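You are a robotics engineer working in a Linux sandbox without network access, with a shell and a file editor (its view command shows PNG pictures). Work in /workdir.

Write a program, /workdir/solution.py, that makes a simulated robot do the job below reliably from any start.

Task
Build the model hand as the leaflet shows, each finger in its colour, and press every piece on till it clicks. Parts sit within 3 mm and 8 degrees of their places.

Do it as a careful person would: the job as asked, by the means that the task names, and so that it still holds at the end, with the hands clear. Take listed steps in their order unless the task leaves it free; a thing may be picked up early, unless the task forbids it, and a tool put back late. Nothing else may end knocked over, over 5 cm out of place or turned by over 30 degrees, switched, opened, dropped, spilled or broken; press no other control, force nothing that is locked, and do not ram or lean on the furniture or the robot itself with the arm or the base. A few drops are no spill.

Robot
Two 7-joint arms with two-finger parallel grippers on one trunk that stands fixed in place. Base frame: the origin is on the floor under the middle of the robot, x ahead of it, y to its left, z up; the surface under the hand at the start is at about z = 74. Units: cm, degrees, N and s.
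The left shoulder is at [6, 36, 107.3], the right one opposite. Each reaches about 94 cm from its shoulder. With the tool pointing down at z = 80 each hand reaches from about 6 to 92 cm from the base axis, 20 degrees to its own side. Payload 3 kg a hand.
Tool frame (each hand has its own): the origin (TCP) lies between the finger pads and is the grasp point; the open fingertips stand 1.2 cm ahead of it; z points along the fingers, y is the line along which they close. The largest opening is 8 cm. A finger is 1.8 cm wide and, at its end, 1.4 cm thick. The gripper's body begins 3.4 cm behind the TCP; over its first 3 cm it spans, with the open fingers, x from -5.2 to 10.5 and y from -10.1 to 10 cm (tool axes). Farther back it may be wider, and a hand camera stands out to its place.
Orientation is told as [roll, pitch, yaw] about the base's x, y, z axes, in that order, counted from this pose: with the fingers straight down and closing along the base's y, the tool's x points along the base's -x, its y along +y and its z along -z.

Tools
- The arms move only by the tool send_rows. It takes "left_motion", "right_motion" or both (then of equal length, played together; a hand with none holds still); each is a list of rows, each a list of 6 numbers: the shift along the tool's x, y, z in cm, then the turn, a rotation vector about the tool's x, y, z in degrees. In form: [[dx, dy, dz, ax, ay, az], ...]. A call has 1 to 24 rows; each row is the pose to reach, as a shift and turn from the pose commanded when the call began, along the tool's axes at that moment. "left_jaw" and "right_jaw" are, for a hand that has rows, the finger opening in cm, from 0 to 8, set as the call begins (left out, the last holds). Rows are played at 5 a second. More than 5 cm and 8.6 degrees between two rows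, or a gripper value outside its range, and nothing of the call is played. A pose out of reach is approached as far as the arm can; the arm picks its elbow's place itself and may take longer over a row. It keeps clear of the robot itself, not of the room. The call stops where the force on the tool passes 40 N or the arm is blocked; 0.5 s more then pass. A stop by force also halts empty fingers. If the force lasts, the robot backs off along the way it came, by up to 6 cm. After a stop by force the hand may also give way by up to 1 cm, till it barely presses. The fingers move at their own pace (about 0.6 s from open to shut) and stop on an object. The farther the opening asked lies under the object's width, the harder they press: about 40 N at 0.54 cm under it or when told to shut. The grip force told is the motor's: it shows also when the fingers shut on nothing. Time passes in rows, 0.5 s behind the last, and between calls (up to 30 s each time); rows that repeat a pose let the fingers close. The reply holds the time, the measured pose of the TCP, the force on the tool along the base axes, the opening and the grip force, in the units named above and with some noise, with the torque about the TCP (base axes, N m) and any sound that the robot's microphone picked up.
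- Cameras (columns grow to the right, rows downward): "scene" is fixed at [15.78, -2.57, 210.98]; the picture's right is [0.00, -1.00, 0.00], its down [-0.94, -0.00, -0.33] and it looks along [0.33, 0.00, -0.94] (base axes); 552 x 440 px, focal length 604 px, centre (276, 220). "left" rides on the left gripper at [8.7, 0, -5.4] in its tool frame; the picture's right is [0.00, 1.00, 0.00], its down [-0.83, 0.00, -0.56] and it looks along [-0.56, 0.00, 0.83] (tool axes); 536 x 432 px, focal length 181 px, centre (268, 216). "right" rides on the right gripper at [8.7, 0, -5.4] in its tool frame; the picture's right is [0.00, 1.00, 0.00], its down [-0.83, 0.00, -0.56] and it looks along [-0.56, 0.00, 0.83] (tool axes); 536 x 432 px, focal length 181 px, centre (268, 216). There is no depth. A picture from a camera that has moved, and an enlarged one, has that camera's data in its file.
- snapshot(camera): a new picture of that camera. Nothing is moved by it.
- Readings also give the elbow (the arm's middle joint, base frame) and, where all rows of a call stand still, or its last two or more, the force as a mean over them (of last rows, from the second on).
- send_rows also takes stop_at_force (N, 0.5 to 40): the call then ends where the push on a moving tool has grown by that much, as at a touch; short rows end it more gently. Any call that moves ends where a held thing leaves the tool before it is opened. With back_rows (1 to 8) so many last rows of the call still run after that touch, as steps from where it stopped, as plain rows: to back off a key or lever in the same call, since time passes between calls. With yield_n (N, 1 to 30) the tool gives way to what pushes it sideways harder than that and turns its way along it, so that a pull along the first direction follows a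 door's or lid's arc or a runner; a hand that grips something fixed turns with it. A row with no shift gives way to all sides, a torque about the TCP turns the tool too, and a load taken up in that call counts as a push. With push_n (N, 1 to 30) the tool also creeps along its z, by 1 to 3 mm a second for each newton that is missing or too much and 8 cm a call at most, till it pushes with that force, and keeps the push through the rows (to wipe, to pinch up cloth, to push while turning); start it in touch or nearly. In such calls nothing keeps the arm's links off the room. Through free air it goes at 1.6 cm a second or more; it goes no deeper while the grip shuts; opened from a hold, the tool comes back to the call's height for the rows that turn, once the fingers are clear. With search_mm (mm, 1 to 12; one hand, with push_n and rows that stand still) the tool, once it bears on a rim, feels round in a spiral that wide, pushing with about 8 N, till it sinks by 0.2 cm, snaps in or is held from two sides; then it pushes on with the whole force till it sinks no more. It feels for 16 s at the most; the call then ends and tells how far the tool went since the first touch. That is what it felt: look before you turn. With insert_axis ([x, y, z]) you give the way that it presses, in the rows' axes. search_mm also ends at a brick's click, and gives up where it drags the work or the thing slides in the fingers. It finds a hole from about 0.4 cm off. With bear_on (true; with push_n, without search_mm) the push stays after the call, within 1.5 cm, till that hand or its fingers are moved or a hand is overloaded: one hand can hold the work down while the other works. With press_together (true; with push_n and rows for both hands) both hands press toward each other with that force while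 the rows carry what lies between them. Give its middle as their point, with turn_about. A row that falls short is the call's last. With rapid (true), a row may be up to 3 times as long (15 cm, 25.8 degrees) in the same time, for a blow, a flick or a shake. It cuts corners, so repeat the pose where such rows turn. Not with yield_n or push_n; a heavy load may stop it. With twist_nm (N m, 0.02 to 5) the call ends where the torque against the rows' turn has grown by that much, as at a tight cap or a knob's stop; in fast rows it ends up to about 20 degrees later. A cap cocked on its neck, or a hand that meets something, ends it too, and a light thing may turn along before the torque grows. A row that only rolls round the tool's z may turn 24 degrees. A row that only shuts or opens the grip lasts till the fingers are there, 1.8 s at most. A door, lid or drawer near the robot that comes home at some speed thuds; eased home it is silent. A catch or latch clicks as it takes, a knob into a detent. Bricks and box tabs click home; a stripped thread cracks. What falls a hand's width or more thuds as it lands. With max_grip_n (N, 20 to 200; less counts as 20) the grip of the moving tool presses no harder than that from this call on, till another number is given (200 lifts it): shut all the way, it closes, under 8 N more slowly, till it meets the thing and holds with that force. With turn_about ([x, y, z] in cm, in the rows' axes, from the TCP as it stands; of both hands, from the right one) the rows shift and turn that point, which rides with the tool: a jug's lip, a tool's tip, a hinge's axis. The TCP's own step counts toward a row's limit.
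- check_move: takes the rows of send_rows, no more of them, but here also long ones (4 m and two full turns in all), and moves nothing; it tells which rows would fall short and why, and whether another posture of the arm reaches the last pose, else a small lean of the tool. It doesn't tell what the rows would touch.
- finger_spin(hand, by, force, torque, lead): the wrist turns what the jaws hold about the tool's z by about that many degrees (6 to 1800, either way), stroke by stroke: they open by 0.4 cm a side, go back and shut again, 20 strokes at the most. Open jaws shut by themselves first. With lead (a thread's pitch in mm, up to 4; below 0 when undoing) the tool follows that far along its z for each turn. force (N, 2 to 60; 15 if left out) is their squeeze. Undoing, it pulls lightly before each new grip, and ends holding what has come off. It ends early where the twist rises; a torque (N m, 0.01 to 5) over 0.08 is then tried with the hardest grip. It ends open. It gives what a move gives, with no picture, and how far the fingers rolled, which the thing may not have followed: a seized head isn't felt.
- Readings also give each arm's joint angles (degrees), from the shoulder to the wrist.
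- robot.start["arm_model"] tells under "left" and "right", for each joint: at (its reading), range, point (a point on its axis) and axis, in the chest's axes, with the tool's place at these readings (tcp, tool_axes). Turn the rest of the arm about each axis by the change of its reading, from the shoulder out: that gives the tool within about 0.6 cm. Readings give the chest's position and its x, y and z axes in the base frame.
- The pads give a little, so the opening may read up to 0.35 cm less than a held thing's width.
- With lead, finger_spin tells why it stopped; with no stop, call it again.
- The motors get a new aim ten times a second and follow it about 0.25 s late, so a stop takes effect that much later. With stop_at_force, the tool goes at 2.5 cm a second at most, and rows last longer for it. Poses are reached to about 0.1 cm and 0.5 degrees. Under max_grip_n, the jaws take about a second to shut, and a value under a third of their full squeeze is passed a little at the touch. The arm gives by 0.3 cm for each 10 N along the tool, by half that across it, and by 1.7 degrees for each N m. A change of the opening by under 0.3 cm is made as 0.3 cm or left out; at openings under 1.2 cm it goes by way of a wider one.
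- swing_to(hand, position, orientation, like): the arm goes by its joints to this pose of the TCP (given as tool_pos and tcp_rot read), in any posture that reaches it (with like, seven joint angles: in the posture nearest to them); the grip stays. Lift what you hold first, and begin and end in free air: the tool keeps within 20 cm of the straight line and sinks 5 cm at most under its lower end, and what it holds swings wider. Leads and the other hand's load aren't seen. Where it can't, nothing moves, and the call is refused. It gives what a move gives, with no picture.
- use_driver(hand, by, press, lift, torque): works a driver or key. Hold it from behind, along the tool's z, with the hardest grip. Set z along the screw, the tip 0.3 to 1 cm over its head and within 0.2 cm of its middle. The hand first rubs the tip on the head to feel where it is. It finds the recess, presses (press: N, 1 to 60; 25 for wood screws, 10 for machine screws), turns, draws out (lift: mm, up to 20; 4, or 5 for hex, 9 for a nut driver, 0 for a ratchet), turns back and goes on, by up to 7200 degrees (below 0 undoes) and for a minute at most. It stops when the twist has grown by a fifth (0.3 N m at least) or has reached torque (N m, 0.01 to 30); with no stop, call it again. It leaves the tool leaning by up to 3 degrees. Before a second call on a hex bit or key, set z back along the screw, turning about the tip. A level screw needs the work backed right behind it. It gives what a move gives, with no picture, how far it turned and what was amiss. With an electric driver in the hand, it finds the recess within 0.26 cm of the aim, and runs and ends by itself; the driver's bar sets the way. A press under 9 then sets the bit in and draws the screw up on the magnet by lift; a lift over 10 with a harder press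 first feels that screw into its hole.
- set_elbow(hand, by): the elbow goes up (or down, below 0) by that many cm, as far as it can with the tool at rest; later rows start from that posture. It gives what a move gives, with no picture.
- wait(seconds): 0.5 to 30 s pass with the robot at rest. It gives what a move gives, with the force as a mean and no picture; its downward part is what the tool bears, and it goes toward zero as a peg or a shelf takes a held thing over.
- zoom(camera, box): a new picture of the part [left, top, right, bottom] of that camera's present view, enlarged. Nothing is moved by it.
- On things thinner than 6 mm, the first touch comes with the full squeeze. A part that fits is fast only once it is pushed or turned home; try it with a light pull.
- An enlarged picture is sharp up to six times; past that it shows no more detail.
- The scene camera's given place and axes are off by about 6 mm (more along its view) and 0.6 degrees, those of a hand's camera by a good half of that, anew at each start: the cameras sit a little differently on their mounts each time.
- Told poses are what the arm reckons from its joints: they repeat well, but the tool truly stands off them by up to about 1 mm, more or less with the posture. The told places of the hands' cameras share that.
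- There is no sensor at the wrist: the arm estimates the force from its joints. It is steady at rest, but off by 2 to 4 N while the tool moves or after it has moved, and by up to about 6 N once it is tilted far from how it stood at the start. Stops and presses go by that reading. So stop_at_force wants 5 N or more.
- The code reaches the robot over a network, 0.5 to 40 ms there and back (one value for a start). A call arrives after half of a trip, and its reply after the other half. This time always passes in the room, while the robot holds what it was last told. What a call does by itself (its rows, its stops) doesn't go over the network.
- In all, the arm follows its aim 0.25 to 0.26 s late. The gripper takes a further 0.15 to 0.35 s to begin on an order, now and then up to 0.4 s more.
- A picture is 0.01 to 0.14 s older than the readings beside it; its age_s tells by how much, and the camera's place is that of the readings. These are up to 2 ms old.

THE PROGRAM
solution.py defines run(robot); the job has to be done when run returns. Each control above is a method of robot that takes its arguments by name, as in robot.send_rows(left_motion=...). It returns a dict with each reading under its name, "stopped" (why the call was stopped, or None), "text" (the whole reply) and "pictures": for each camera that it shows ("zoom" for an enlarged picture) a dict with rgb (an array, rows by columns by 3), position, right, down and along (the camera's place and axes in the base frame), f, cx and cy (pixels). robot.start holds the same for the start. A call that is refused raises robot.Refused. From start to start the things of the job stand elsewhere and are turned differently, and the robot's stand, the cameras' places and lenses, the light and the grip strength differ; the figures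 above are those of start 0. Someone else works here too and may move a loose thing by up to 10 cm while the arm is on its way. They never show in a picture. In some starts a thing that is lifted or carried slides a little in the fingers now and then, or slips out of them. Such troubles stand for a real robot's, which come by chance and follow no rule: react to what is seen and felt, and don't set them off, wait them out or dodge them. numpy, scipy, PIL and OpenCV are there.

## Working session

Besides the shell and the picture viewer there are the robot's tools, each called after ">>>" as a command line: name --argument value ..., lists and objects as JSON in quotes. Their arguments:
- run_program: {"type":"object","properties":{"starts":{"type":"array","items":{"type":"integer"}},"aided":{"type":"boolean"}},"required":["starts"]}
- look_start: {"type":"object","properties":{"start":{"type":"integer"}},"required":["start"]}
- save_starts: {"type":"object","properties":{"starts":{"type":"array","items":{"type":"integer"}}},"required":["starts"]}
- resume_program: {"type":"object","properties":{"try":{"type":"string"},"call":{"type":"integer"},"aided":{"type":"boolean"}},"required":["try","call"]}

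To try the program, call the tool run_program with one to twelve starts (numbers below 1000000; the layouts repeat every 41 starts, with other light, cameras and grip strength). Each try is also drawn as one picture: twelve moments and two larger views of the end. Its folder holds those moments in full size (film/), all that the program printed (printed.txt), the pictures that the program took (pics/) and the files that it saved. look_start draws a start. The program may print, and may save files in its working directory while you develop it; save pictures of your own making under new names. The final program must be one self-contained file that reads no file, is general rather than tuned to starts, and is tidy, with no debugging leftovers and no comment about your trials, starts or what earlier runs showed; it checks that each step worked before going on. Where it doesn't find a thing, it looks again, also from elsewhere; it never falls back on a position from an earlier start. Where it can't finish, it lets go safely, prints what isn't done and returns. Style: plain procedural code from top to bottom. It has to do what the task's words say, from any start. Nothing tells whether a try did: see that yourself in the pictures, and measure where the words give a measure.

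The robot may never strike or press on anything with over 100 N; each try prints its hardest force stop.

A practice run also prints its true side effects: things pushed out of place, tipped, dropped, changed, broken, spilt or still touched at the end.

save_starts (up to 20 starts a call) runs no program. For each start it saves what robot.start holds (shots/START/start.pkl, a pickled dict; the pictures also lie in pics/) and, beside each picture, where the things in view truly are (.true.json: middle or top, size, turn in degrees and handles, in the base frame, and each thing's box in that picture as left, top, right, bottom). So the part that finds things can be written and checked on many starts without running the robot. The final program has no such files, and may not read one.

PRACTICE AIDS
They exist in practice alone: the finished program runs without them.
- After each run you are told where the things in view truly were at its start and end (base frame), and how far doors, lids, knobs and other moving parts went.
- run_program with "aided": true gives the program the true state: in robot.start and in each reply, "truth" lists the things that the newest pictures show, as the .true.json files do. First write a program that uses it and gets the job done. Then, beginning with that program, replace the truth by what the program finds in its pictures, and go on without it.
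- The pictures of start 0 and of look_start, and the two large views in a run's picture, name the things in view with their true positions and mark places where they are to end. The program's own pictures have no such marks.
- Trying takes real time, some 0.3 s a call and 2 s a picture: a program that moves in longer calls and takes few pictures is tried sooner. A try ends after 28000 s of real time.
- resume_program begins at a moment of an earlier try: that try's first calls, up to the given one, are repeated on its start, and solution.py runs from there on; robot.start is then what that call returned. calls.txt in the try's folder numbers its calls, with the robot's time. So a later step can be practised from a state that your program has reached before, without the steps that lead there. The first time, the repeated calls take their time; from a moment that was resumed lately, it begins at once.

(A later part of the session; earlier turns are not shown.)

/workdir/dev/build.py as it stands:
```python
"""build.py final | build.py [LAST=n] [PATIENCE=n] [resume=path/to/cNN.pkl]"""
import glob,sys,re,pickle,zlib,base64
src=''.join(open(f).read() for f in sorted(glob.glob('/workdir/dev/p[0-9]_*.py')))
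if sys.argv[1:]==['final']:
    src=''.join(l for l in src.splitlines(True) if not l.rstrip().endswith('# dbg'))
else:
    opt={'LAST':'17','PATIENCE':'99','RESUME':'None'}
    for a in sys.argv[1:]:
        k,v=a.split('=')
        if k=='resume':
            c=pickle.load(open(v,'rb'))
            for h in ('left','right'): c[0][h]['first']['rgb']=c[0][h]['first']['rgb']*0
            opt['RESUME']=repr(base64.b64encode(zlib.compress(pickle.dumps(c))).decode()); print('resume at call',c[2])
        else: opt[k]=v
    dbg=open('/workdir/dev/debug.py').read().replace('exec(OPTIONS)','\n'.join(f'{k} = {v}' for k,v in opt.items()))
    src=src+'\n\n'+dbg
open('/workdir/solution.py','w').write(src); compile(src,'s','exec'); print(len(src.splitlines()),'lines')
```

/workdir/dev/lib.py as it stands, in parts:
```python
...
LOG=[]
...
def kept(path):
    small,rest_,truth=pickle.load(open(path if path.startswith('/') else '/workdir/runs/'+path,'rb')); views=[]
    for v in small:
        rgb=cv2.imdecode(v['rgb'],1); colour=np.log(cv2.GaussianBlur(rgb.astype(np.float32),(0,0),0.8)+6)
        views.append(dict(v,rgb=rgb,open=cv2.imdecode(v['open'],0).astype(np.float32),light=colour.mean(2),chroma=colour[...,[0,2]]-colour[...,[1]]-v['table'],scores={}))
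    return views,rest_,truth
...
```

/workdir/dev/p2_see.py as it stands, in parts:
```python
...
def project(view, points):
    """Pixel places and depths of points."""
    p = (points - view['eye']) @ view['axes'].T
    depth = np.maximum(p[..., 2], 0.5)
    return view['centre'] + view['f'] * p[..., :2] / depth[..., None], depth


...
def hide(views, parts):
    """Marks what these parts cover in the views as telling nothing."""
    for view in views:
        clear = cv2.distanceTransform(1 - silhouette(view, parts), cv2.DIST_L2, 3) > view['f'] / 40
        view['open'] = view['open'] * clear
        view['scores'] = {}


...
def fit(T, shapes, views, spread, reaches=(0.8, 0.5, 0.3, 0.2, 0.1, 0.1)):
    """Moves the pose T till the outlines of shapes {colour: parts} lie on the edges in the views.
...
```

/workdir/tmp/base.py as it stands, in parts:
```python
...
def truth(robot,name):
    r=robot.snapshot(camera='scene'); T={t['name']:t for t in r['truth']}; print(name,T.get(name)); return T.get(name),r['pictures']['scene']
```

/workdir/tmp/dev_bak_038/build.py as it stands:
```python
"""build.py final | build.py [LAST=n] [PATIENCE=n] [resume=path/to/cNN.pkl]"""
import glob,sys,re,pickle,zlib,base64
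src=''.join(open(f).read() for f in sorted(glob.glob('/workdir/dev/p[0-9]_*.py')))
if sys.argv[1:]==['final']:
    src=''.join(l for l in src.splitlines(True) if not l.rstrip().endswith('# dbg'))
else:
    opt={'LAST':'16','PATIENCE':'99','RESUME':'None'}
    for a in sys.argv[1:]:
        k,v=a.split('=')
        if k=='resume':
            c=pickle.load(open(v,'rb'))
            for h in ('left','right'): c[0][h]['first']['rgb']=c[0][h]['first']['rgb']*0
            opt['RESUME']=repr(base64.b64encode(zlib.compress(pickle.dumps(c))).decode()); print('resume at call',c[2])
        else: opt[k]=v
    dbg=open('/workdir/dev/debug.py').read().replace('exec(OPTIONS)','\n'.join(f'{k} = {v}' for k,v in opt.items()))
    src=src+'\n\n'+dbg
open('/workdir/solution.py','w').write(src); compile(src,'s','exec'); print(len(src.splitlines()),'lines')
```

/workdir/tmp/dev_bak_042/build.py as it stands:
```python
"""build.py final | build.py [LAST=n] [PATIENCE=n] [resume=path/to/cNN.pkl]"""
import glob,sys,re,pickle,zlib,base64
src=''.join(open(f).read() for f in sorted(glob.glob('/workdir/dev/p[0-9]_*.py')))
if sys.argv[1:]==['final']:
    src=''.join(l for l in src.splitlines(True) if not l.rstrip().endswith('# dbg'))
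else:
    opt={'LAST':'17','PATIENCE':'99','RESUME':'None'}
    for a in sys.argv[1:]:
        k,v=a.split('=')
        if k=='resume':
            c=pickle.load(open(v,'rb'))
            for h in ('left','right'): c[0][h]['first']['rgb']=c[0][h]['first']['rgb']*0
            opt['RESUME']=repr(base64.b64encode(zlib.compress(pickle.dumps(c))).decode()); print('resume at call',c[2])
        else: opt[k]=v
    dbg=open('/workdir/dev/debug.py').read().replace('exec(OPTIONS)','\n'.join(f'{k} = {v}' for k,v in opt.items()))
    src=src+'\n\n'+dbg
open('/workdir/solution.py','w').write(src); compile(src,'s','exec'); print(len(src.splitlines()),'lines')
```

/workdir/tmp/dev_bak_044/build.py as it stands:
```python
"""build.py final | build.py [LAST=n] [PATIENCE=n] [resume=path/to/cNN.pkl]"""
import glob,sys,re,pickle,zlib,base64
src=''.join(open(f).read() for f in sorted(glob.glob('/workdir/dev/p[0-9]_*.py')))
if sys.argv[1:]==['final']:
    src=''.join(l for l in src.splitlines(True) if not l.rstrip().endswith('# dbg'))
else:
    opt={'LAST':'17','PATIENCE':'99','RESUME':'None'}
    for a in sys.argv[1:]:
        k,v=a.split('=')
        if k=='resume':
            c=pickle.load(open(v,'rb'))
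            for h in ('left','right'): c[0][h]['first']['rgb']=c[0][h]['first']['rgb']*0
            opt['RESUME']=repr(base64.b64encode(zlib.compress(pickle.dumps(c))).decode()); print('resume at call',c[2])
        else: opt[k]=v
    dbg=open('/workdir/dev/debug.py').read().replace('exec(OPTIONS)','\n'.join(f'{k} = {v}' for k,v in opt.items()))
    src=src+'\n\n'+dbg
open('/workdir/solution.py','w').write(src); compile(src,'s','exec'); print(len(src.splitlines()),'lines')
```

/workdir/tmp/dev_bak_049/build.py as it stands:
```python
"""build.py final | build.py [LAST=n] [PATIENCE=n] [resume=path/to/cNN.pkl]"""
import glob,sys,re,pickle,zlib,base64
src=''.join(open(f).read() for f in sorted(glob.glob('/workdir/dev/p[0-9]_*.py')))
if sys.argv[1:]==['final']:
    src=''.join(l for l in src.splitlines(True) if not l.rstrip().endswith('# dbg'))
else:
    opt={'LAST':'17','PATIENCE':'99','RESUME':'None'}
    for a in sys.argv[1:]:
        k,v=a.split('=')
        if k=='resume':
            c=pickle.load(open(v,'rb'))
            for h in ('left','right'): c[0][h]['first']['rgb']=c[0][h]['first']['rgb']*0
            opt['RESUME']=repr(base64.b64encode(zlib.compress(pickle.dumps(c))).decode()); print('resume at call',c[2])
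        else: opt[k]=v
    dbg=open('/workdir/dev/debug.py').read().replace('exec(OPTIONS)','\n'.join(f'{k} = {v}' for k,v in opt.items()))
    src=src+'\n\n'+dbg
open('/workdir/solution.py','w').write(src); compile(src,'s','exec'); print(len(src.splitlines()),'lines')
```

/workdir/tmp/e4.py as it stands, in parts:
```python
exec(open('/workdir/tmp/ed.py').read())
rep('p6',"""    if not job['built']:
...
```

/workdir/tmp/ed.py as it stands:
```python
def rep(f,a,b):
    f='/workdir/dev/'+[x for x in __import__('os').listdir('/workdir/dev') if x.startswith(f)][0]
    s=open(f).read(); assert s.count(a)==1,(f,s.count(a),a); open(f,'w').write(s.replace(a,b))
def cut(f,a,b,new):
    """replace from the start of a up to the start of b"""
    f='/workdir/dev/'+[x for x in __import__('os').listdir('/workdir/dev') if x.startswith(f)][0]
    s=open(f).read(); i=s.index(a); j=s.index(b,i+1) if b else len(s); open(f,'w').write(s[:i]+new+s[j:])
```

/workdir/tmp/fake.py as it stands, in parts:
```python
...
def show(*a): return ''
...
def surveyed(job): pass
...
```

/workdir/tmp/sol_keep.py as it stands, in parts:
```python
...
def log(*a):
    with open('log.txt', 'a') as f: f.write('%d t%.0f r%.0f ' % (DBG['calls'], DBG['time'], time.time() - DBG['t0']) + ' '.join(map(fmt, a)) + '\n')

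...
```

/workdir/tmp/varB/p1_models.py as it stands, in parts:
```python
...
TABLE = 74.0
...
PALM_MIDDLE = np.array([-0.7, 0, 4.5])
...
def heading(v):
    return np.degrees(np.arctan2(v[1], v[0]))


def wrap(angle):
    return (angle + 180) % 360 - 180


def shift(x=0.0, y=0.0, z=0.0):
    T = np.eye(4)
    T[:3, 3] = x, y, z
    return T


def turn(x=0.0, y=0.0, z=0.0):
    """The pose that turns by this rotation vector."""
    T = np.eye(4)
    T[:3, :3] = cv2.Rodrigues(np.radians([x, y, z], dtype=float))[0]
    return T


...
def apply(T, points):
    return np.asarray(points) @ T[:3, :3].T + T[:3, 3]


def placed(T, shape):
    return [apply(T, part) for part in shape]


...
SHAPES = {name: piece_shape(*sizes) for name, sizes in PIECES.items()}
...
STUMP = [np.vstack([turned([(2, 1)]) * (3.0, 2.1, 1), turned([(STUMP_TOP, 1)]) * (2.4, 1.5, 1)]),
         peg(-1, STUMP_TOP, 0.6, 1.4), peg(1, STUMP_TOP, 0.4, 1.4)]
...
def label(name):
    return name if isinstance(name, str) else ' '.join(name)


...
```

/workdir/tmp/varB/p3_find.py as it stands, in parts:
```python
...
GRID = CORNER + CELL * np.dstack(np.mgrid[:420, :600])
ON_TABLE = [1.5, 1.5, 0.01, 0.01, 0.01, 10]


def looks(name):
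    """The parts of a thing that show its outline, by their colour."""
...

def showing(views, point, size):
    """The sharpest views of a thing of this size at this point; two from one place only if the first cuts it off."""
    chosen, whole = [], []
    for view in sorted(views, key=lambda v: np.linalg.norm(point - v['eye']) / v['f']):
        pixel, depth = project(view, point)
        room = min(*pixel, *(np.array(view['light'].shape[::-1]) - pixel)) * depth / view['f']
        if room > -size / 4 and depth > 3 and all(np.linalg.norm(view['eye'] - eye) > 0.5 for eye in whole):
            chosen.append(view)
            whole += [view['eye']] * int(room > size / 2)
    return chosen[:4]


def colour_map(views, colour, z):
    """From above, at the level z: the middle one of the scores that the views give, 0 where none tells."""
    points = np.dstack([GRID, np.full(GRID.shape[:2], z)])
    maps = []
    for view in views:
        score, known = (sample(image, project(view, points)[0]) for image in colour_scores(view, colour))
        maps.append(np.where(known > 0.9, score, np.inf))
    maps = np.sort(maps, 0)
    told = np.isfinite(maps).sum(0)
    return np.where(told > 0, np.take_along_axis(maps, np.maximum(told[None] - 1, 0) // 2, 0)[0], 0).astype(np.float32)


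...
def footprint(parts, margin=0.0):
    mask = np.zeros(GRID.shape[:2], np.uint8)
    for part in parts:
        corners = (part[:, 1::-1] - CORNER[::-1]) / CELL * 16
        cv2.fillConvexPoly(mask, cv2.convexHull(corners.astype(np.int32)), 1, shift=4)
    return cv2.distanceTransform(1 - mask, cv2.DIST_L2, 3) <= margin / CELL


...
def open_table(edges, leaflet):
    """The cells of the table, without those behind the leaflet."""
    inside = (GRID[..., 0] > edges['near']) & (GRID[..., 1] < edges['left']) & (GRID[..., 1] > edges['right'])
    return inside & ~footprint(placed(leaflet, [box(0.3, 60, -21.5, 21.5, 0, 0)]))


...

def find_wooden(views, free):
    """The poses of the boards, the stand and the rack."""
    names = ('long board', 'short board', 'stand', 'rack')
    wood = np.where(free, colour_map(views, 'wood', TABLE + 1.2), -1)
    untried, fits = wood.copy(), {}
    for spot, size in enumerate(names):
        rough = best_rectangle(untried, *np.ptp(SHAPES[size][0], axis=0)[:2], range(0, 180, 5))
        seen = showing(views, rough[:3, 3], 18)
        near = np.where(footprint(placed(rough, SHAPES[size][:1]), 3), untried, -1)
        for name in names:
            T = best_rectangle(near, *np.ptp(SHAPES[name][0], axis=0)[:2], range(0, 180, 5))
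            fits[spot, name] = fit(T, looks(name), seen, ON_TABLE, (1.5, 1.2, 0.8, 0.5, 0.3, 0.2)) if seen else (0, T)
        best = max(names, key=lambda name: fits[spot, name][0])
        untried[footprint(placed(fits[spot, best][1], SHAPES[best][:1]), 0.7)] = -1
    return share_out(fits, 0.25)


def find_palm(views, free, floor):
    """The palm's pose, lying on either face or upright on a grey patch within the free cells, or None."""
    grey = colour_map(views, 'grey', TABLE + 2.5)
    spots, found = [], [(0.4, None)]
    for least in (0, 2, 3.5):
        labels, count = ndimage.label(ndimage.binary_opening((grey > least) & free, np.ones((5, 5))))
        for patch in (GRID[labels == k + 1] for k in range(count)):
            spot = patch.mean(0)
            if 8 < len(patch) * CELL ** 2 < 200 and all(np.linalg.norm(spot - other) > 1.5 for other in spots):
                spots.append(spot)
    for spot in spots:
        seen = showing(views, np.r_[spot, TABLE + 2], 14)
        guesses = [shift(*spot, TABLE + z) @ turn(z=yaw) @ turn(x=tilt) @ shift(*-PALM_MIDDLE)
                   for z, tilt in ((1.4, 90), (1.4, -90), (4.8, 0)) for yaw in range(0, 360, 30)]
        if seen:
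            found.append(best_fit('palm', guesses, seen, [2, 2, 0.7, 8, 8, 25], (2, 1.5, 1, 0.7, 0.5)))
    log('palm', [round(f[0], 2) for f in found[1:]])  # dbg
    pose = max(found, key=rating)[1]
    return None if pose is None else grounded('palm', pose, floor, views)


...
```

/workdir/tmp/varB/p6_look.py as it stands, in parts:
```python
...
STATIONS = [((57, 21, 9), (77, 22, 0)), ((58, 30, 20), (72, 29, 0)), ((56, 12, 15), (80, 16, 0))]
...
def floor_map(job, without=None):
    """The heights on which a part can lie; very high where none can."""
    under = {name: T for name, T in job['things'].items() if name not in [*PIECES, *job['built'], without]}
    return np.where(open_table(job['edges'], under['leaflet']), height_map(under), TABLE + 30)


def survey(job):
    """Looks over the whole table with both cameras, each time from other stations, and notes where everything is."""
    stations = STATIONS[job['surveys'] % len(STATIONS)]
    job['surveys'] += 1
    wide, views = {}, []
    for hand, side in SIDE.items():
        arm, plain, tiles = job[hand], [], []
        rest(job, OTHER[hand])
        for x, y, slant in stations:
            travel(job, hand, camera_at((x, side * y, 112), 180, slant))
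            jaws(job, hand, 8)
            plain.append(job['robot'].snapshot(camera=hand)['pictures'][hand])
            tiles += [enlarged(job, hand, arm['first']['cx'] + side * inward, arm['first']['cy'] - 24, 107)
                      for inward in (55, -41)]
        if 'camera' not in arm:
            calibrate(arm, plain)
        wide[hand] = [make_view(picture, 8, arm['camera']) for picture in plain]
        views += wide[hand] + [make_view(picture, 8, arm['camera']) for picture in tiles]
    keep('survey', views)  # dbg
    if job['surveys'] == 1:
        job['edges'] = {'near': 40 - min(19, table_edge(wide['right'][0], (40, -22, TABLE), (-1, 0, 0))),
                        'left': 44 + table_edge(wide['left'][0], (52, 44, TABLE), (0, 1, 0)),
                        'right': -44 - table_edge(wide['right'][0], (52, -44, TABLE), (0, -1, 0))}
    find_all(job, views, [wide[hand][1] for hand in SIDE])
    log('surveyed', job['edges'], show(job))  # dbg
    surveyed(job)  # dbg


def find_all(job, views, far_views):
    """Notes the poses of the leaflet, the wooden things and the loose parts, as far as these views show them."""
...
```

View /workdir/tmp/a.png

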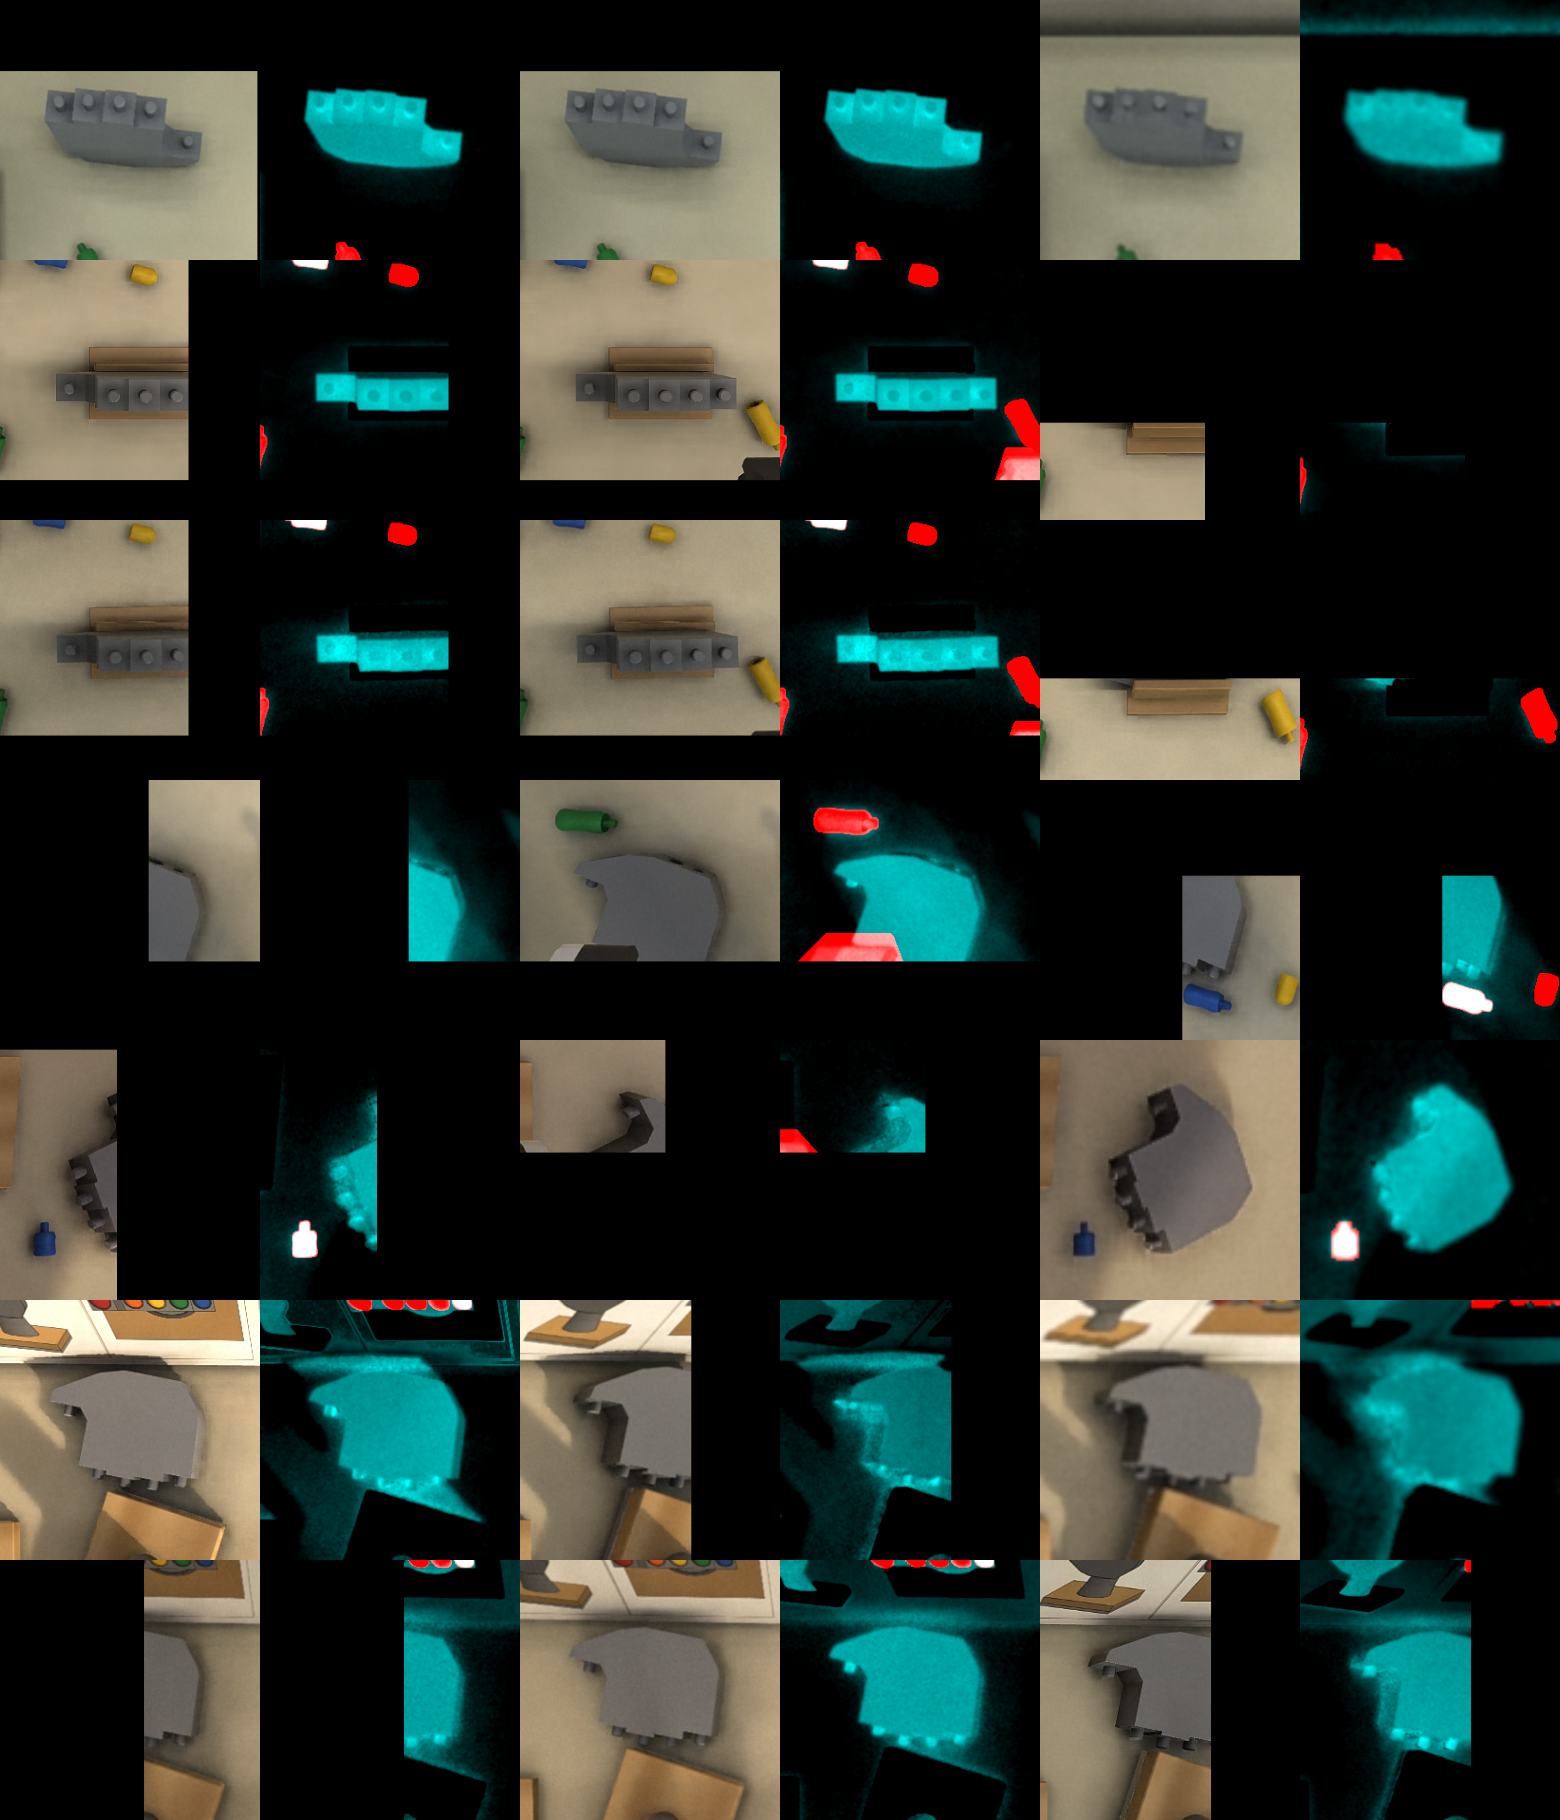

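```bash
cd /workdir; cat > tmp/pf.py <<'E'
exec(open('/workdir/dev/lib.py').read())
for r in sys.argv[1:]:
    d=f'/workdir/runs/{r}/'; views,rest_,truth=kept(sorted(glob.glob(d+'k*_survey.pkl'))[0]); t=truth['palm']; first=pickle.load(open(d+'first.pkl','rb'))[0]; th=first['things']
    hide(views,placed(th['leaflet'],SHAPES['leaflet']))
    free=open_table(first['edges'],th['leaflet'])&~footprint(placed(th['stand'],STUMP),0.5)
    grey=colour_map(views,'grey',TABLE+2.5); sp=[]
    for least in (0,2,3.5):
        labels,count=ndimage.label(ndimage.binary_opening((grey>least)&free,np.ones((5,5))))
        sp+=[(least,p.mean(0).round(1).tolist(),len(p)/16) for p in (GRID[labels==k+1] for k in range(count)) if np.linalg.norm(p.mean(0)-t['centre'][:2])<12]
    seen=showing(views,np.array(t['centre'])*(1,1,0)+(0,0,76),14)
    Ts=[shift(*t['centre'])@turn(z=t['yaw'])@turn(x=s*t['tilt'])@shift(1.7,0,-4.75) for s in (1,-1)]
    print(r,t['centre'],sp,[round(fit(T,looks('palm'),seen,[2,2,.7,8,8,25])[0],2) for T in Ts],[round(max(fit(T,looks('palm'),[v],[2,2,.7,8,8,25])[0] for T in Ts),2) for v in seen],[round(max(fit(T,looks('palm'),showing(views,np.array(t['centre']),-30),[2,2,.7,8,8,25])[0] for T in Ts),2)])
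E
python tmp/pf.py 036_start118 042_start295 048_start541 048_start548 049_start614 030_start60 049_start593 | sed 's/np.float64//g'
```

```text
036_start118 [92.3, -21.2, 78.7] [(0, [92.4, -24.7], 18.875), (2, [92.4, -24.7], 16.75)] [(0.62), (0.62)] [(0.67), (0.69), (0.66), (0.0)] [(0.66)]
042_start295 [73.1, -26.7, 79.3] [(0, [72.9, -27.7], 34.0625), (2, [72.8, -28.0], 26.0625)] [(0.6), (0.6)] [(0.78), (0.91), (0.0), (0.0)] [(0.87)]
048_start541 [73.1, -26.6, 79.3] [(0, [73.0, -27.4], 33.9375), (2, [72.9, -27.4], 24.8125)] [(0.55), (0.55)] [(0.77), (0.88), (0.0), (0.0)] [(0.78)]
048_start548 [68.6, -7.7, 75.2] [(0, [68.4, -8.6], 97.6875), (2, [68.8, -9.0], 69.25)] [(0.41), (0.12)] [(0.14), (0.44), (0.23), (0.58)] [(0.71)]
049_start614 [62.6, -51.2, 75.2] [(0, [62.3, -51.0], 96.75), (2, [63.2, -50.2], 50.875)] [(0.47), (0.16)] [(0.37), (0.16), (0.81), (0.63)] [(0.72)]
030_start60 [81.4, -6.9, 75.2] [(0, [81.1, -7.7], 100.5625), (2, [76.8, -10.3], 3.375), (2, [81.1, -11.4], 11.4375), (2, [82.8, -2.8], 1.5625)] [(0.47), (0.12)] [(0.63), (0.25), (0.43), (0.69)] [(0.57)]
049_start593 [81.4, -6.9, 75.2] [(0, [81.3, -7.8], 96.25), (2, [81.5, -7.4], 69.0625)] [(0.5), (0.14)] [(0.26), (0.69), (0.47), (0.65)] [(0.6)]
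```

```bash
cd /workdir; python - <<'E'
exec(open('/workdir/tmp/ed.py').read())
cut('p3',"def showing(views, point, size):","def colour_map",'''def inside_by(view, point):
    """How far a point lies inside the border of a view."""
    pixel, depth = project(view, point)
    return min(*pixel, *(view['light'].shape[::-1] - pixel)) * depth / view['f'] if depth > 3 else -np.inf


def showing(views, point, size):
    """The sharpest views of a thing of this size at this point; two from one place only if the first cuts it off."""
    chosen, whole = [], []
    for view in sorted(views, key=lambda v: np.linalg.norm(point - v['eye']) / v['f']):
        room = inside_by(view, point)
        if room > -size / 4 and all(np.linalg.norm(view['eye'] - eye) > 0.5 for eye in whole):
            chosen.append(view)
            whole += [view['eye']] * int(room > size / 2)
    return chosen[:4]


''')
rep('p3',"""        seen = showing(views, np.r_[spot, TABLE + 2], 14)
""","""        point = np.r_[spot, TABLE + 2]
        seen = showing([view for view in views if inside_by(view, point) > 6], point, 12)
""")
E
cat > tmp/pa.py <<'E'
"""find_palm on kept surveys"""
exec(open('/workdir/dev/lib.py').read())
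k,n=map(int,sys.argv[1:3])
fs=[]
for d in sorted(glob.glob('/workdir/runs/0[34]*/')):
    if not os.path.exists(d+'first.pkl'): continue
    L=open(d+'log.txt',errors='ignore').read().split('\n')
    calls={int(l.split()[0]) for l in L if len(l.split())>3 and l.split()[3]=='palm' and l.split()[4][0]=='('}
    fs+=[f for f in sorted(glob.glob(d+'k*_survey.pkl')) if int(os.path.basename(f)[1:-11]) in calls]
if len(sys.argv)>3: fs=[f for f in fs if any(a in f for a in sys.argv[3:])]
for f in fs[k::n]:
    views,_,truth=kept(f); first=pickle.load(open(os.path.dirname(f)+'/first.pkl','rb'))[0]; th={n:T for n,T in first['things'].items() if n!='palm'}
    if 'palm' not in truth or 'stand' not in truth: continue
    t=truth['palm']; th['stand']=shift(*truth['stand']['centre'][:2],74)@turn(z=truth['stand']['yaw'])
    job={'things':th,'built':[],'edges':first['edges']}; LOG.clear()
    hide(views,placed(th['leaflet'],SHAPES['leaflet'])); t0=time.time()
    T=find_palm(views,open_table(first['edges'],th['leaflet'])&~footprint(placed(th['stand'],STUMP),0.5),floor_map(job))
    q=sorted([float(x) for x in LOG[-1][1]])[::-1] or [0]
    e=(np.nan,)*3 if T is None else (np.linalg.norm(apply(T,(-1.7,0,4.75))-t['centre']),wrap(heading(T[:,0])-t['yaw']),np.degrees(np.arccos(T[2,2]))-t['tilt'])
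    print('%.2f %s tilt %d err %.1f %.0f %.0f %.1fs'%(q[0],f[14:-11],t['tilt'],*e,time.time()-t0),q[1:3],flush=True)
E
python tmp/pa.py 0 2 > tmp/A.txt 2>&1 & python tmp/pa.py 1 2 > tmp/B.txt 2>&1; wait; cat tmp/A.txt tmp/B.txt | sort > tmp/pa1.txt; wc -l tmp/pa1.txt; head -20 tmp/pa1.txt; echo; awk '$6>0.7 || $7>4 || $7<-4 || $8>4 || $8<-4' tmp/pa1.txt
```

```text
151 tmp/pa1.txt
0.32 036_start118/k025 tilt 0 err nan nan nan 2.5s [0.26, 0.23]
0.40 036_start118/k071 tilt 0 err nan nan nan 2.0s [0.35, 0.32]
0.56 038_start236/k188 tilt 0 err 1.5 -178 22 2.5s [0.5, 0.42]
0.57 030_start60/k025 tilt 90 err 0.1 -0 -0 1.9s [0.23, 0.0]
0.59 038_start228/k239 tilt 90 err 0.3 0 0 2.3s [0.33, 0.29]
0.60 038_start236/k227 tilt 0 err 0.2 -0 1 3.6s [0.51, 0.36]
0.60 049_start593/k025 tilt 90 err 0.3 0 0 1.1s []
0.61 041_start147/k025 tilt 90 err 0.5 1 2 1.0s []
0.63 048_start541/k025 tilt 0 err 0.1 -0 2 2.7s [0.36, 0.31]
0.64 030_start56/k025 tilt 90 err 0.2 -0 0 1.1s []
0.64 049_start604/k025 tilt 13 err 0.2 0 -2 2.1s [0.27, 0.24]
0.66 037_start96/k025 tilt 90 err 0.6 0 4 1.0s []
0.66 042_start295/k027 tilt 0 err 0.2 -0 1 2.1s [0.29, 0.25]
0.68 030_start63/k025 tilt 0 err 0.2 0 1 1.7s [0.33]
0.68 042_start290/k025 tilt 84 err 0.3 0 1 2.4s [0.39, 0.09]
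0.68 042_start307/k025 tilt 89 err 0.3 -0 1 2.4s [0.68, 0.29]
0.68 048_start540/k025 tilt 87 err 0.3 1 -1 1.1s []
0.69 032_start81/k025 tilt 90 err 0.3 1 -0 1.0s []
0.69 042_start306/k025 tilt 90 err 0.1 -0 0 1.2s []
0.69 049_start585/k114 tilt 90 err 0.2 -0 -0 3.2s [0.43, 0.32]

0.32 036_start118/k025 tilt 0 err nan nan nan 2.5s [0.26, 0.23]
0.40 036_start118/k071 tilt 0 err nan nan nan 2.0s [0.35, 0.32]
0.56 038_start236/k188 tilt 0 err 1.5 -178 22 2.5s [0.5, 0.42]
0.81 048_start547/k093 tilt 90 err 0.4 -0 -5 1.6s [0.0]
0.95 030_start54/k025 tilt 0 err 0.5 -0 6 1.6s [0.0, 0.0]
0.96 034_start95/k025 tilt 0 err 0.5 -0 6 1.0s [0.85]
0.96 048_start546/k025 tilt 0 err 0.5 -0 5 2.0s [0.76, 0.0]
```

```bash
cd /workdir; python - <<'E'
exec(open('/workdir/tmp/ed.py').read())
rep('p3',"""        guesses = [shift(*spot, TABLE + z) @ turn(z=yaw) @ turn(x=tilt) @ shift(*-PALM_MIDDLE)
                   for z, tilt in ((1.4, 90), (1.4, -90), (4.8, 0)) for yaw in range(0, 360, 30)]
""","""        ways = [shift(z=1.4) @ turn(x=tilt) for tilt in (90, -90)] + [shift(x, 0, 4.8) for x in (0, -3, 3)]
        guesses = [shift(*spot, TABLE) @ turn(z=yaw) @ way @ shift(*-PALM_MIDDLE)
                   for way in ways for yaw in range(0, 360, 30)]
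""")
rep('p6',"""    log('surveyed', job['edges'], show(job))  # dbg
    surveyed(job)  # dbg
""","""    log('surveyed', job['edges'], show(job))  # dbg
    surveyed(job)  # dbg
    if job['surveys'] < len(STATIONS) and any(name not in job['things'] for name in ('palm', *WOODEN)):
        survey(job)
""")
rep('p3',"""    names = ('long board', 'short board', 'stand', 'rack')
""","")
s=open('/workdir/dev/p3_find.py').read(); i=s.index('def find_wooden'); j=s.index('def find_palm')
s=s[:i]+s[i:j].replace('enumerate(names)','enumerate(WOODEN)').replace('in names:','in WOODEN:').replace('max(names,','max(WOODEN,')+s[j:]
open('/workdir/dev/p3_find.py','w').write(s)
rep('p3',"ON_TABLE = [1.5, 1.5, 0.01, 0.01, 0.01, 10]\n","ON_TABLE = [1.5, 1.5, 0.01, 0.01, 0.01, 10]\nWOODEN = ('long board', 'short board', 'stand', 'rack')\n")
E
python tmp/pa.py 0 2 > tmp/A.txt 2>&1 & python tmp/pa.py 1 2 > tmp/B.txt 2>&1; wait; cat tmp/A.txt tmp/B.txt | sort > tmp/pa2.txt; wc -l tmp/pa2.txt; head -8 tmp/pa2.txt; echo; awk '$6>0.7 || $7>4 || $7<-4 || $8>4 || $8<-4' tmp/pa2.txt; grep 118 tmp/pa2.txt
```

```text
151 tmp/pa2.txt
0.56 036_start118/k025 tilt 0 err 0.3 0 0 4.0s [0.4, 0.26]
0.56 038_start236/k188 tilt 0 err 1.5 -178 22 4.2s [0.51, 0.51]
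0.57 030_start60/k025 tilt 90 err 0.1 -0 -0 2.6s [0.23, 0.0]
0.59 038_start228/k239 tilt 90 err 0.3 0 0 3.8s [0.36, 0.32]
0.60 049_start593/k025 tilt 90 err 0.3 0 0 1.6s []
0.61 041_start147/k025 tilt 90 err 0.5 1 2 1.4s []
0.63 048_start541/k025 tilt 0 err 0.1 -0 2 4.0s [0.36, 0.31]
0.64 030_start56/k025 tilt 90 err 0.2 -0 0 1.3s []

0.56 038_start236/k188 tilt 0 err 1.5 -178 22 4.2s [0.51, 0.51]
0.81 048_start547/k093 tilt 90 err 0.4 -0 -5 2.0s [0.0]
0.95 030_start54/k025 tilt 0 err 0.5 -0 6 2.5s [0.0, 0.0]
0.96 034_start95/k025 tilt 0 err 0.5 -0 6 1.3s [0.96]
0.96 048_start546/k025 tilt 0 err 0.5 -0 5 2.8s [0.76, 0.0]
0.56 036_start118/k025 tilt 0 err 0.3 0 0 4.0s [0.4, 0.26]
0.66 036_start118/k071 tilt 0 err 0.4 -1 1 3.3s [0.41, 0.32]
```

```bash
cd /workdir; cat dev/p5*.py
```

```text
# ---------------------------------------------------------------- moving

# The room (cm) that a way should leave, and the least that it may.
AMPLE = 1.0
NO_WAY = (-0.3, None)
# How far (cm) a load may stick out once it has slid in the fingers.
SAG = 3.0


class Trouble(Exception):
    """A step didn't go as it should."""


def note(job, reply):
    """Keeps the readings of a reply."""
    for hand in SIDE:
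        arm = job[hand]
        attitude = Rotation.from_euler('xyz', reply[hand + '_tcp_rot'], degrees=True).as_rotvec(degrees=True)
        arm['tool'] = shift(*(arm['bias'] + reply[hand + '_tool_pos'])) @ turn(*attitude) @ DOWN
        arm['joints'], arm['gap'] = np.array(reply[hand + '_joint angles']), reply[hand + '_finger_gap']
    return reply


def rows_to(start, poses):
    """These poses as rows from the pose start; the turn keeps growing past half a circle."""
    rows = [np.zeros(6)]
    for step in np.linalg.inv(start) @ poses:
        near = turn_of(step)
        far = near - 360 * unit(near + 1e-9)
        rows.append(np.r_[step[:3, 3], min(near, far, key=lambda way: np.linalg.norm(way - rows[-1][3:]))])
    return np.array(rows[1:]).tolist()


def lean_and_yaw(T):
    """A tool's attitude as a yaw of the upright tool followed by a lean (a level rotation vector)."""
    lean = turn_of(turning((0, 0, -1), T[:3, 2]))
    return lean, heading((turn(*-lean) @ T)[:3, 1]) - 90


def between(a, b, about=0.0):
    """Row by row from a to b: straight, leaning evenly, and rolling the way round that is nearest to about."""
    (lean_a, yaw_a), (lean_b, yaw_b) = lean_and_yaw(a), lean_and_yaw(b)
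    roll = about + wrap(yaw_b - yaw_a - about)
    count = int(max(apart(a, b)[0] / 4, (np.linalg.norm(lean_b - lean_a) + abs(roll)) / 7.5)) + 1
    return [shift(*(a[:3, 3] + s * (b[:3, 3] - a[:3, 3])))
            @ turn(*(lean_a + s * (lean_b - lean_a))) @ turn(z=yaw_a + s * roll) @ DOWN
            for s in np.arange(1, count + 1) / count]


def check_load(job, hand, reply):
    """Notices a load that has gone, or that has slid down between the fingers."""
    arm = job[hand]
    if arm['load'] and arm['gap'] < 0.5:
        arm['load'] = None
        raise Trouble('it slipped out of the fingers')
    if arm['load'] and 'left the tool' in reply['text']:
        arm['sag'] = SAG
        raise Trouble('it slid down in the fingers')


def send(job, hand, poses, **options):
    """One call of rows through these poses."""
    arm = job[hand]
    reply = note(job, job['robot'].send_rows(**{hand + '_motion': rows_to(arm['tool'], poses)}, **options))
    log('send', hand, len(poses), options, arm['tool'][:3, 3], 'off', np.array(apart(arm['tool'], poses[-1])), arm['gap'], np.array(arm['joints']).round().astype(int), extra(reply))  # dbg
    check_load(job, hand, reply)
    return reply


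def follow(job, hand, poses):
    """Takes the tool through these poses, which are a row apart."""
    for k in range(0, len(poses), 23):
        stretch = poses[k:k + 23]
        reply = send(job, hand, stretch + stretch[-1:])
        distance, angle = apart(job[hand]['tool'], stretch[-1])
        if reply['stopped'] or distance > 1.5 or angle > 3:
            raise Trouble(f"the {hand} hand didn't get there: {reply['stopped'] or 'out of reach'}")


def move(job, hand, goal):
    follow(job, hand, between(job[hand]['tool'], goal))


def settle(job, hand, goal):
    """Takes out what a move has left between the tool and its goal."""
    for _ in range(2):
        distance, angle = apart(job[hand]['tool'], goal)
        if distance > 0.07 or angle > 0.4:
            move(job, hand, goal)


def feel(job, hand, goal, force):
    """Moves slowly toward the goal till something pushes back; gives how far the tool stayed short."""
    back = unit((job[hand]['tool'] - goal)[:3, 3])
    last = [shift(*(distance * back)) @ goal for distance in (0.4, 0.2, 0)]
    send(job, hand, between(job[hand]['tool'], last[0]) + last[1:], stop_at_force=force)
    return apart(job[hand]['tool'], goal)[0]


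def jaws(job, hand, opening):
    if abs(job[hand]['gap'] - opening) > 0.15:
        send(job, hand, [job[hand]['tool']], **{hand + '_jaw': float(np.clip(opening, 0, 8))})


def rooms_along(job, hand, postures):
    """The room that the arm, the fingers and their load have in each of these postures and on the way to it."""
    arm, other = job[hand], job[OTHER[hand]]
    other_limbs = limbs_at(other, other['joints'])
    cloud = np.vstack([obstacles(job, hand), gripper_cloud(other['tool'], other['load'], other['grip']),
                       *(other_limbs[:, None] + BALL)])
    parts = finger_shape(arm['gap'])
    if arm['load']:
        parts += [np.vstack([part, part + (0, 0, arm['sag'])]) for part in placed(arm['grip'], SHAPES[arm['load']])]
    bodies = solids(parts)

    def room(joints):
        T = forward(arm, joints)[0]
        return min(clearance(cloud, T, bodies), lowest(T, parts) - TABLE, body_room(job, T, cloud),
                   limb_room(job, hand, joints, cloud), cdist(limbs_at(arm, joints), other_limbs).min() - 12.5)

    rooms = np.array([room(joints) for joints in postures])
    for k in np.flatnonzero(np.minimum(rooms[:-1], rooms[1:]) < 2.5) if rooms.min() > -1 else ():
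        rooms[k + 1] = min(rooms[k + 1], *map(room, np.linspace(postures[k], postures[k + 1], 4)[1:3]))
    return rooms


def route(job, hand, goal, above, slack):
    """By rows to so far above the goal: up, across as low as there is room, and down. Gives (room, legs).
    The arm may arrive with this slack of strain over the least."""
    arm, end, cloud = job[hand], raised(goal, above), obstacles(job, hand)
    start, most = arm['tool'], posture(arm, goal)[0] + slack
    short = wrap(lean_and_yaw(goal)[1] - lean_and_yaw(start)[1])
    best = NO_WAY
    for roll in (short, short - np.copysign(360, short)):
        way = best
        for height in np.arange(min(start[2, 3], end[2, 3]), 125, 2.5):
            a, b = (raised(T, max(0, height - T[2, 3])) for T in (start, end))
            up, across, down = between(start, a), between(a, b, roll), between(b, end)
            postures = track(arm, arm['joints'], up + across + down + [goal])
            if (len(postures) > len(up + across + down) and strain_of(postures[-1]) < most
                    and all(limb_room(job, hand, joints, cloud) > -0.6 for joints in postures[len(up + across):])):
                room = rooms_along(job, hand, postures[len(up) - 1:len(up + across)]).min()
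                legs = [leg for leg, origin in ((up, start), (across, a), (down, b))
                        if len(leg) > 1 or max(apart(origin, leg[0])) > 0.01]
                way = max(way, (min(2, round(room, 1)), legs), key=rating)
            if way[0] == 2:
                break
        log('route', hand, 'roll', round(roll), 'room', way[0], 'z', round(height), 1, postures and postures[-1].round().astype(int) if way[0] < 2 else 'ok')  # dbg
        if way is not best:
            path = [T for leg in way[1] for T in leg] + [goal]
            marks = path[::-(len(path) // 24 + 1)][::-1]
            text = job['robot'].check_move(**{hand + '_motion': rows_to(start, marks)})['text']
            best = way if 'every row is in reach' in text else best
            if best is not way: log('check_move', text)  # dbg
        if best[0] >= AMPLE:
            break
    return best


def way_home(job, hand, T, joints, home):
    """From the tool pose T in this posture to a home posture, by rows as far as is good and then by the joints:
    (room, the poses from T on, the postures at which the joints take over and end)."""
    arm, home = job[hand], np.r_[home, np.clip(joints[6], *EASY[6])]
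    best = -np.inf, [T], [joints, home]
    for rise in (6, 14, 22, 18, 10, 26):
        up = between(T, raised(T, rise))
        poses = [T] + up + between(up[-1], forward(arm, home)[0])
        postures = [joints] + track(arm, joints, poses[1:])
        rooms = rooms_along(job, hand, postures)
        rooms[:len(up)] += np.maximum(0, 2 - rooms[0])
        for k in range(len(postures) - 1, -1, -2):
            room = min(1.5, rooms[:k + 1].min())
            if room > best[0]:
                room = min(room, rooms_along(job, hand, np.linspace(postures[k], home, 12)[1:]).min())
                best = max(best, (room, poses[:k + 1], [postures[k], home]), key=rating)
        if best[0] == 1.5:
            break
    return best


def detour(job, hand, goal, above):
    """By way of a home posture into the posture that suits the goal. Gives (room, legs)."""
    arm, descent = job[hand], between(goal, raised(goal, above))
    joints = posture(arm, goal)[1]
    arrival = [] if joints is None else track(arm, joints, descent)
    best = NO_WAY
    for home in HOMES:
        if len(arrival) == len(descent) and best[0] < 1.5:
            room, leaving, first = way_home(job, hand, arm['tool'], arm['joints'], home)
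            more, coming, last = way_home(job, hand, descent[-1], arrival[-1], home)
            if len(track(arm, last[0], coming[::-1])) == len(coming):
                best = max(best, (min(room, more), [leaving, first[1], *last[::-1], coming[::-1]]), key=rating)
    log('detour', hand, best[0])  # dbg
    return best


def swing(job, hand, joints):
    """Takes the arm into this posture by its joints."""
    T = forward(job[hand], joints)[0]
    attitude = Rotation.from_matrix((T @ DOWN)[:3, :3]).as_euler('xyz', degrees=True)
    reply = job['robot'].swing_to(hand=hand, position=T[:3, 3].tolist(), orientation=attitude.tolist(),
                                  like=joints.tolist())
    log('swung', joints.round().astype(int), np.array(reply[hand + '_joint angles']).round().astype(int), extra(reply))  # dbg
    check_load(job, hand, note(job, reply))


def travel(job, hand, goal, above=0.0):
    """Takes the tool clear of everything to so far above the goal; where rows won't do, the arm changes its posture.
    A leg of the way is a list of tool poses or a posture."""
    best = route(job, hand, goal, above, 80 if job[hand]['load'] else 50)
    if best[0] < AMPLE:
        best = max(best, detour(job, hand, goal, above), key=rating)
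    if best[0] < AMPLE:
        best = max(best, route(job, hand, goal, above, np.inf), key=rating)
    if best is NO_WAY:
        raise Trouble(f'no way there for the {hand} hand')
    if best[0] < AMPLE or len(best[1]) > 3: log('swing' if len(best[1]) > 3 else 'tight', hand, best[0], goal[:3, 3], [leg.round().astype(int) for leg in best[1] if not isinstance(leg, list)])  # dbg
    for leg in best[1]:
        (follow if isinstance(leg, list) else swing)(job, hand, leg)


def draw_in(job, hand):
    """Brings a hand that is far out toward its shoulder, as low over the table as there is room."""
    arm = job[hand]
    span = (arm['shoulder'] - arm['tool'][:3, 3]) * (1, 1, 0)
    beyond = np.linalg.norm(span) - 64
    for height in (0, 3, 6) if beyond > 4 else ():
        start = raised(arm['tool'], height)
        up, across = between(arm['tool'], start), between(start, shift(*(beyond * unit(span))) @ start)
        postures = track(arm, arm['joints'], up + across)[len(up):]
        count = np.argmin([strain_of(joints) - 4 * k for k, joints in enumerate(postures)] or [0]) + 1
        if postures and rooms_along(job, hand, postures[:count]).min() > 0.8:
            follow(job, hand, up + across[:count])
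            return


def rest(job, hand):
    """Takes a hand out of the way."""
    if apart(job[hand]['tool'], rest_pose(hand))[0] > 2:
        travel(job, hand, rest_pose(hand))
```

```bash
cd /workdir; python dev/build.py
```

```text
2071 lines
```

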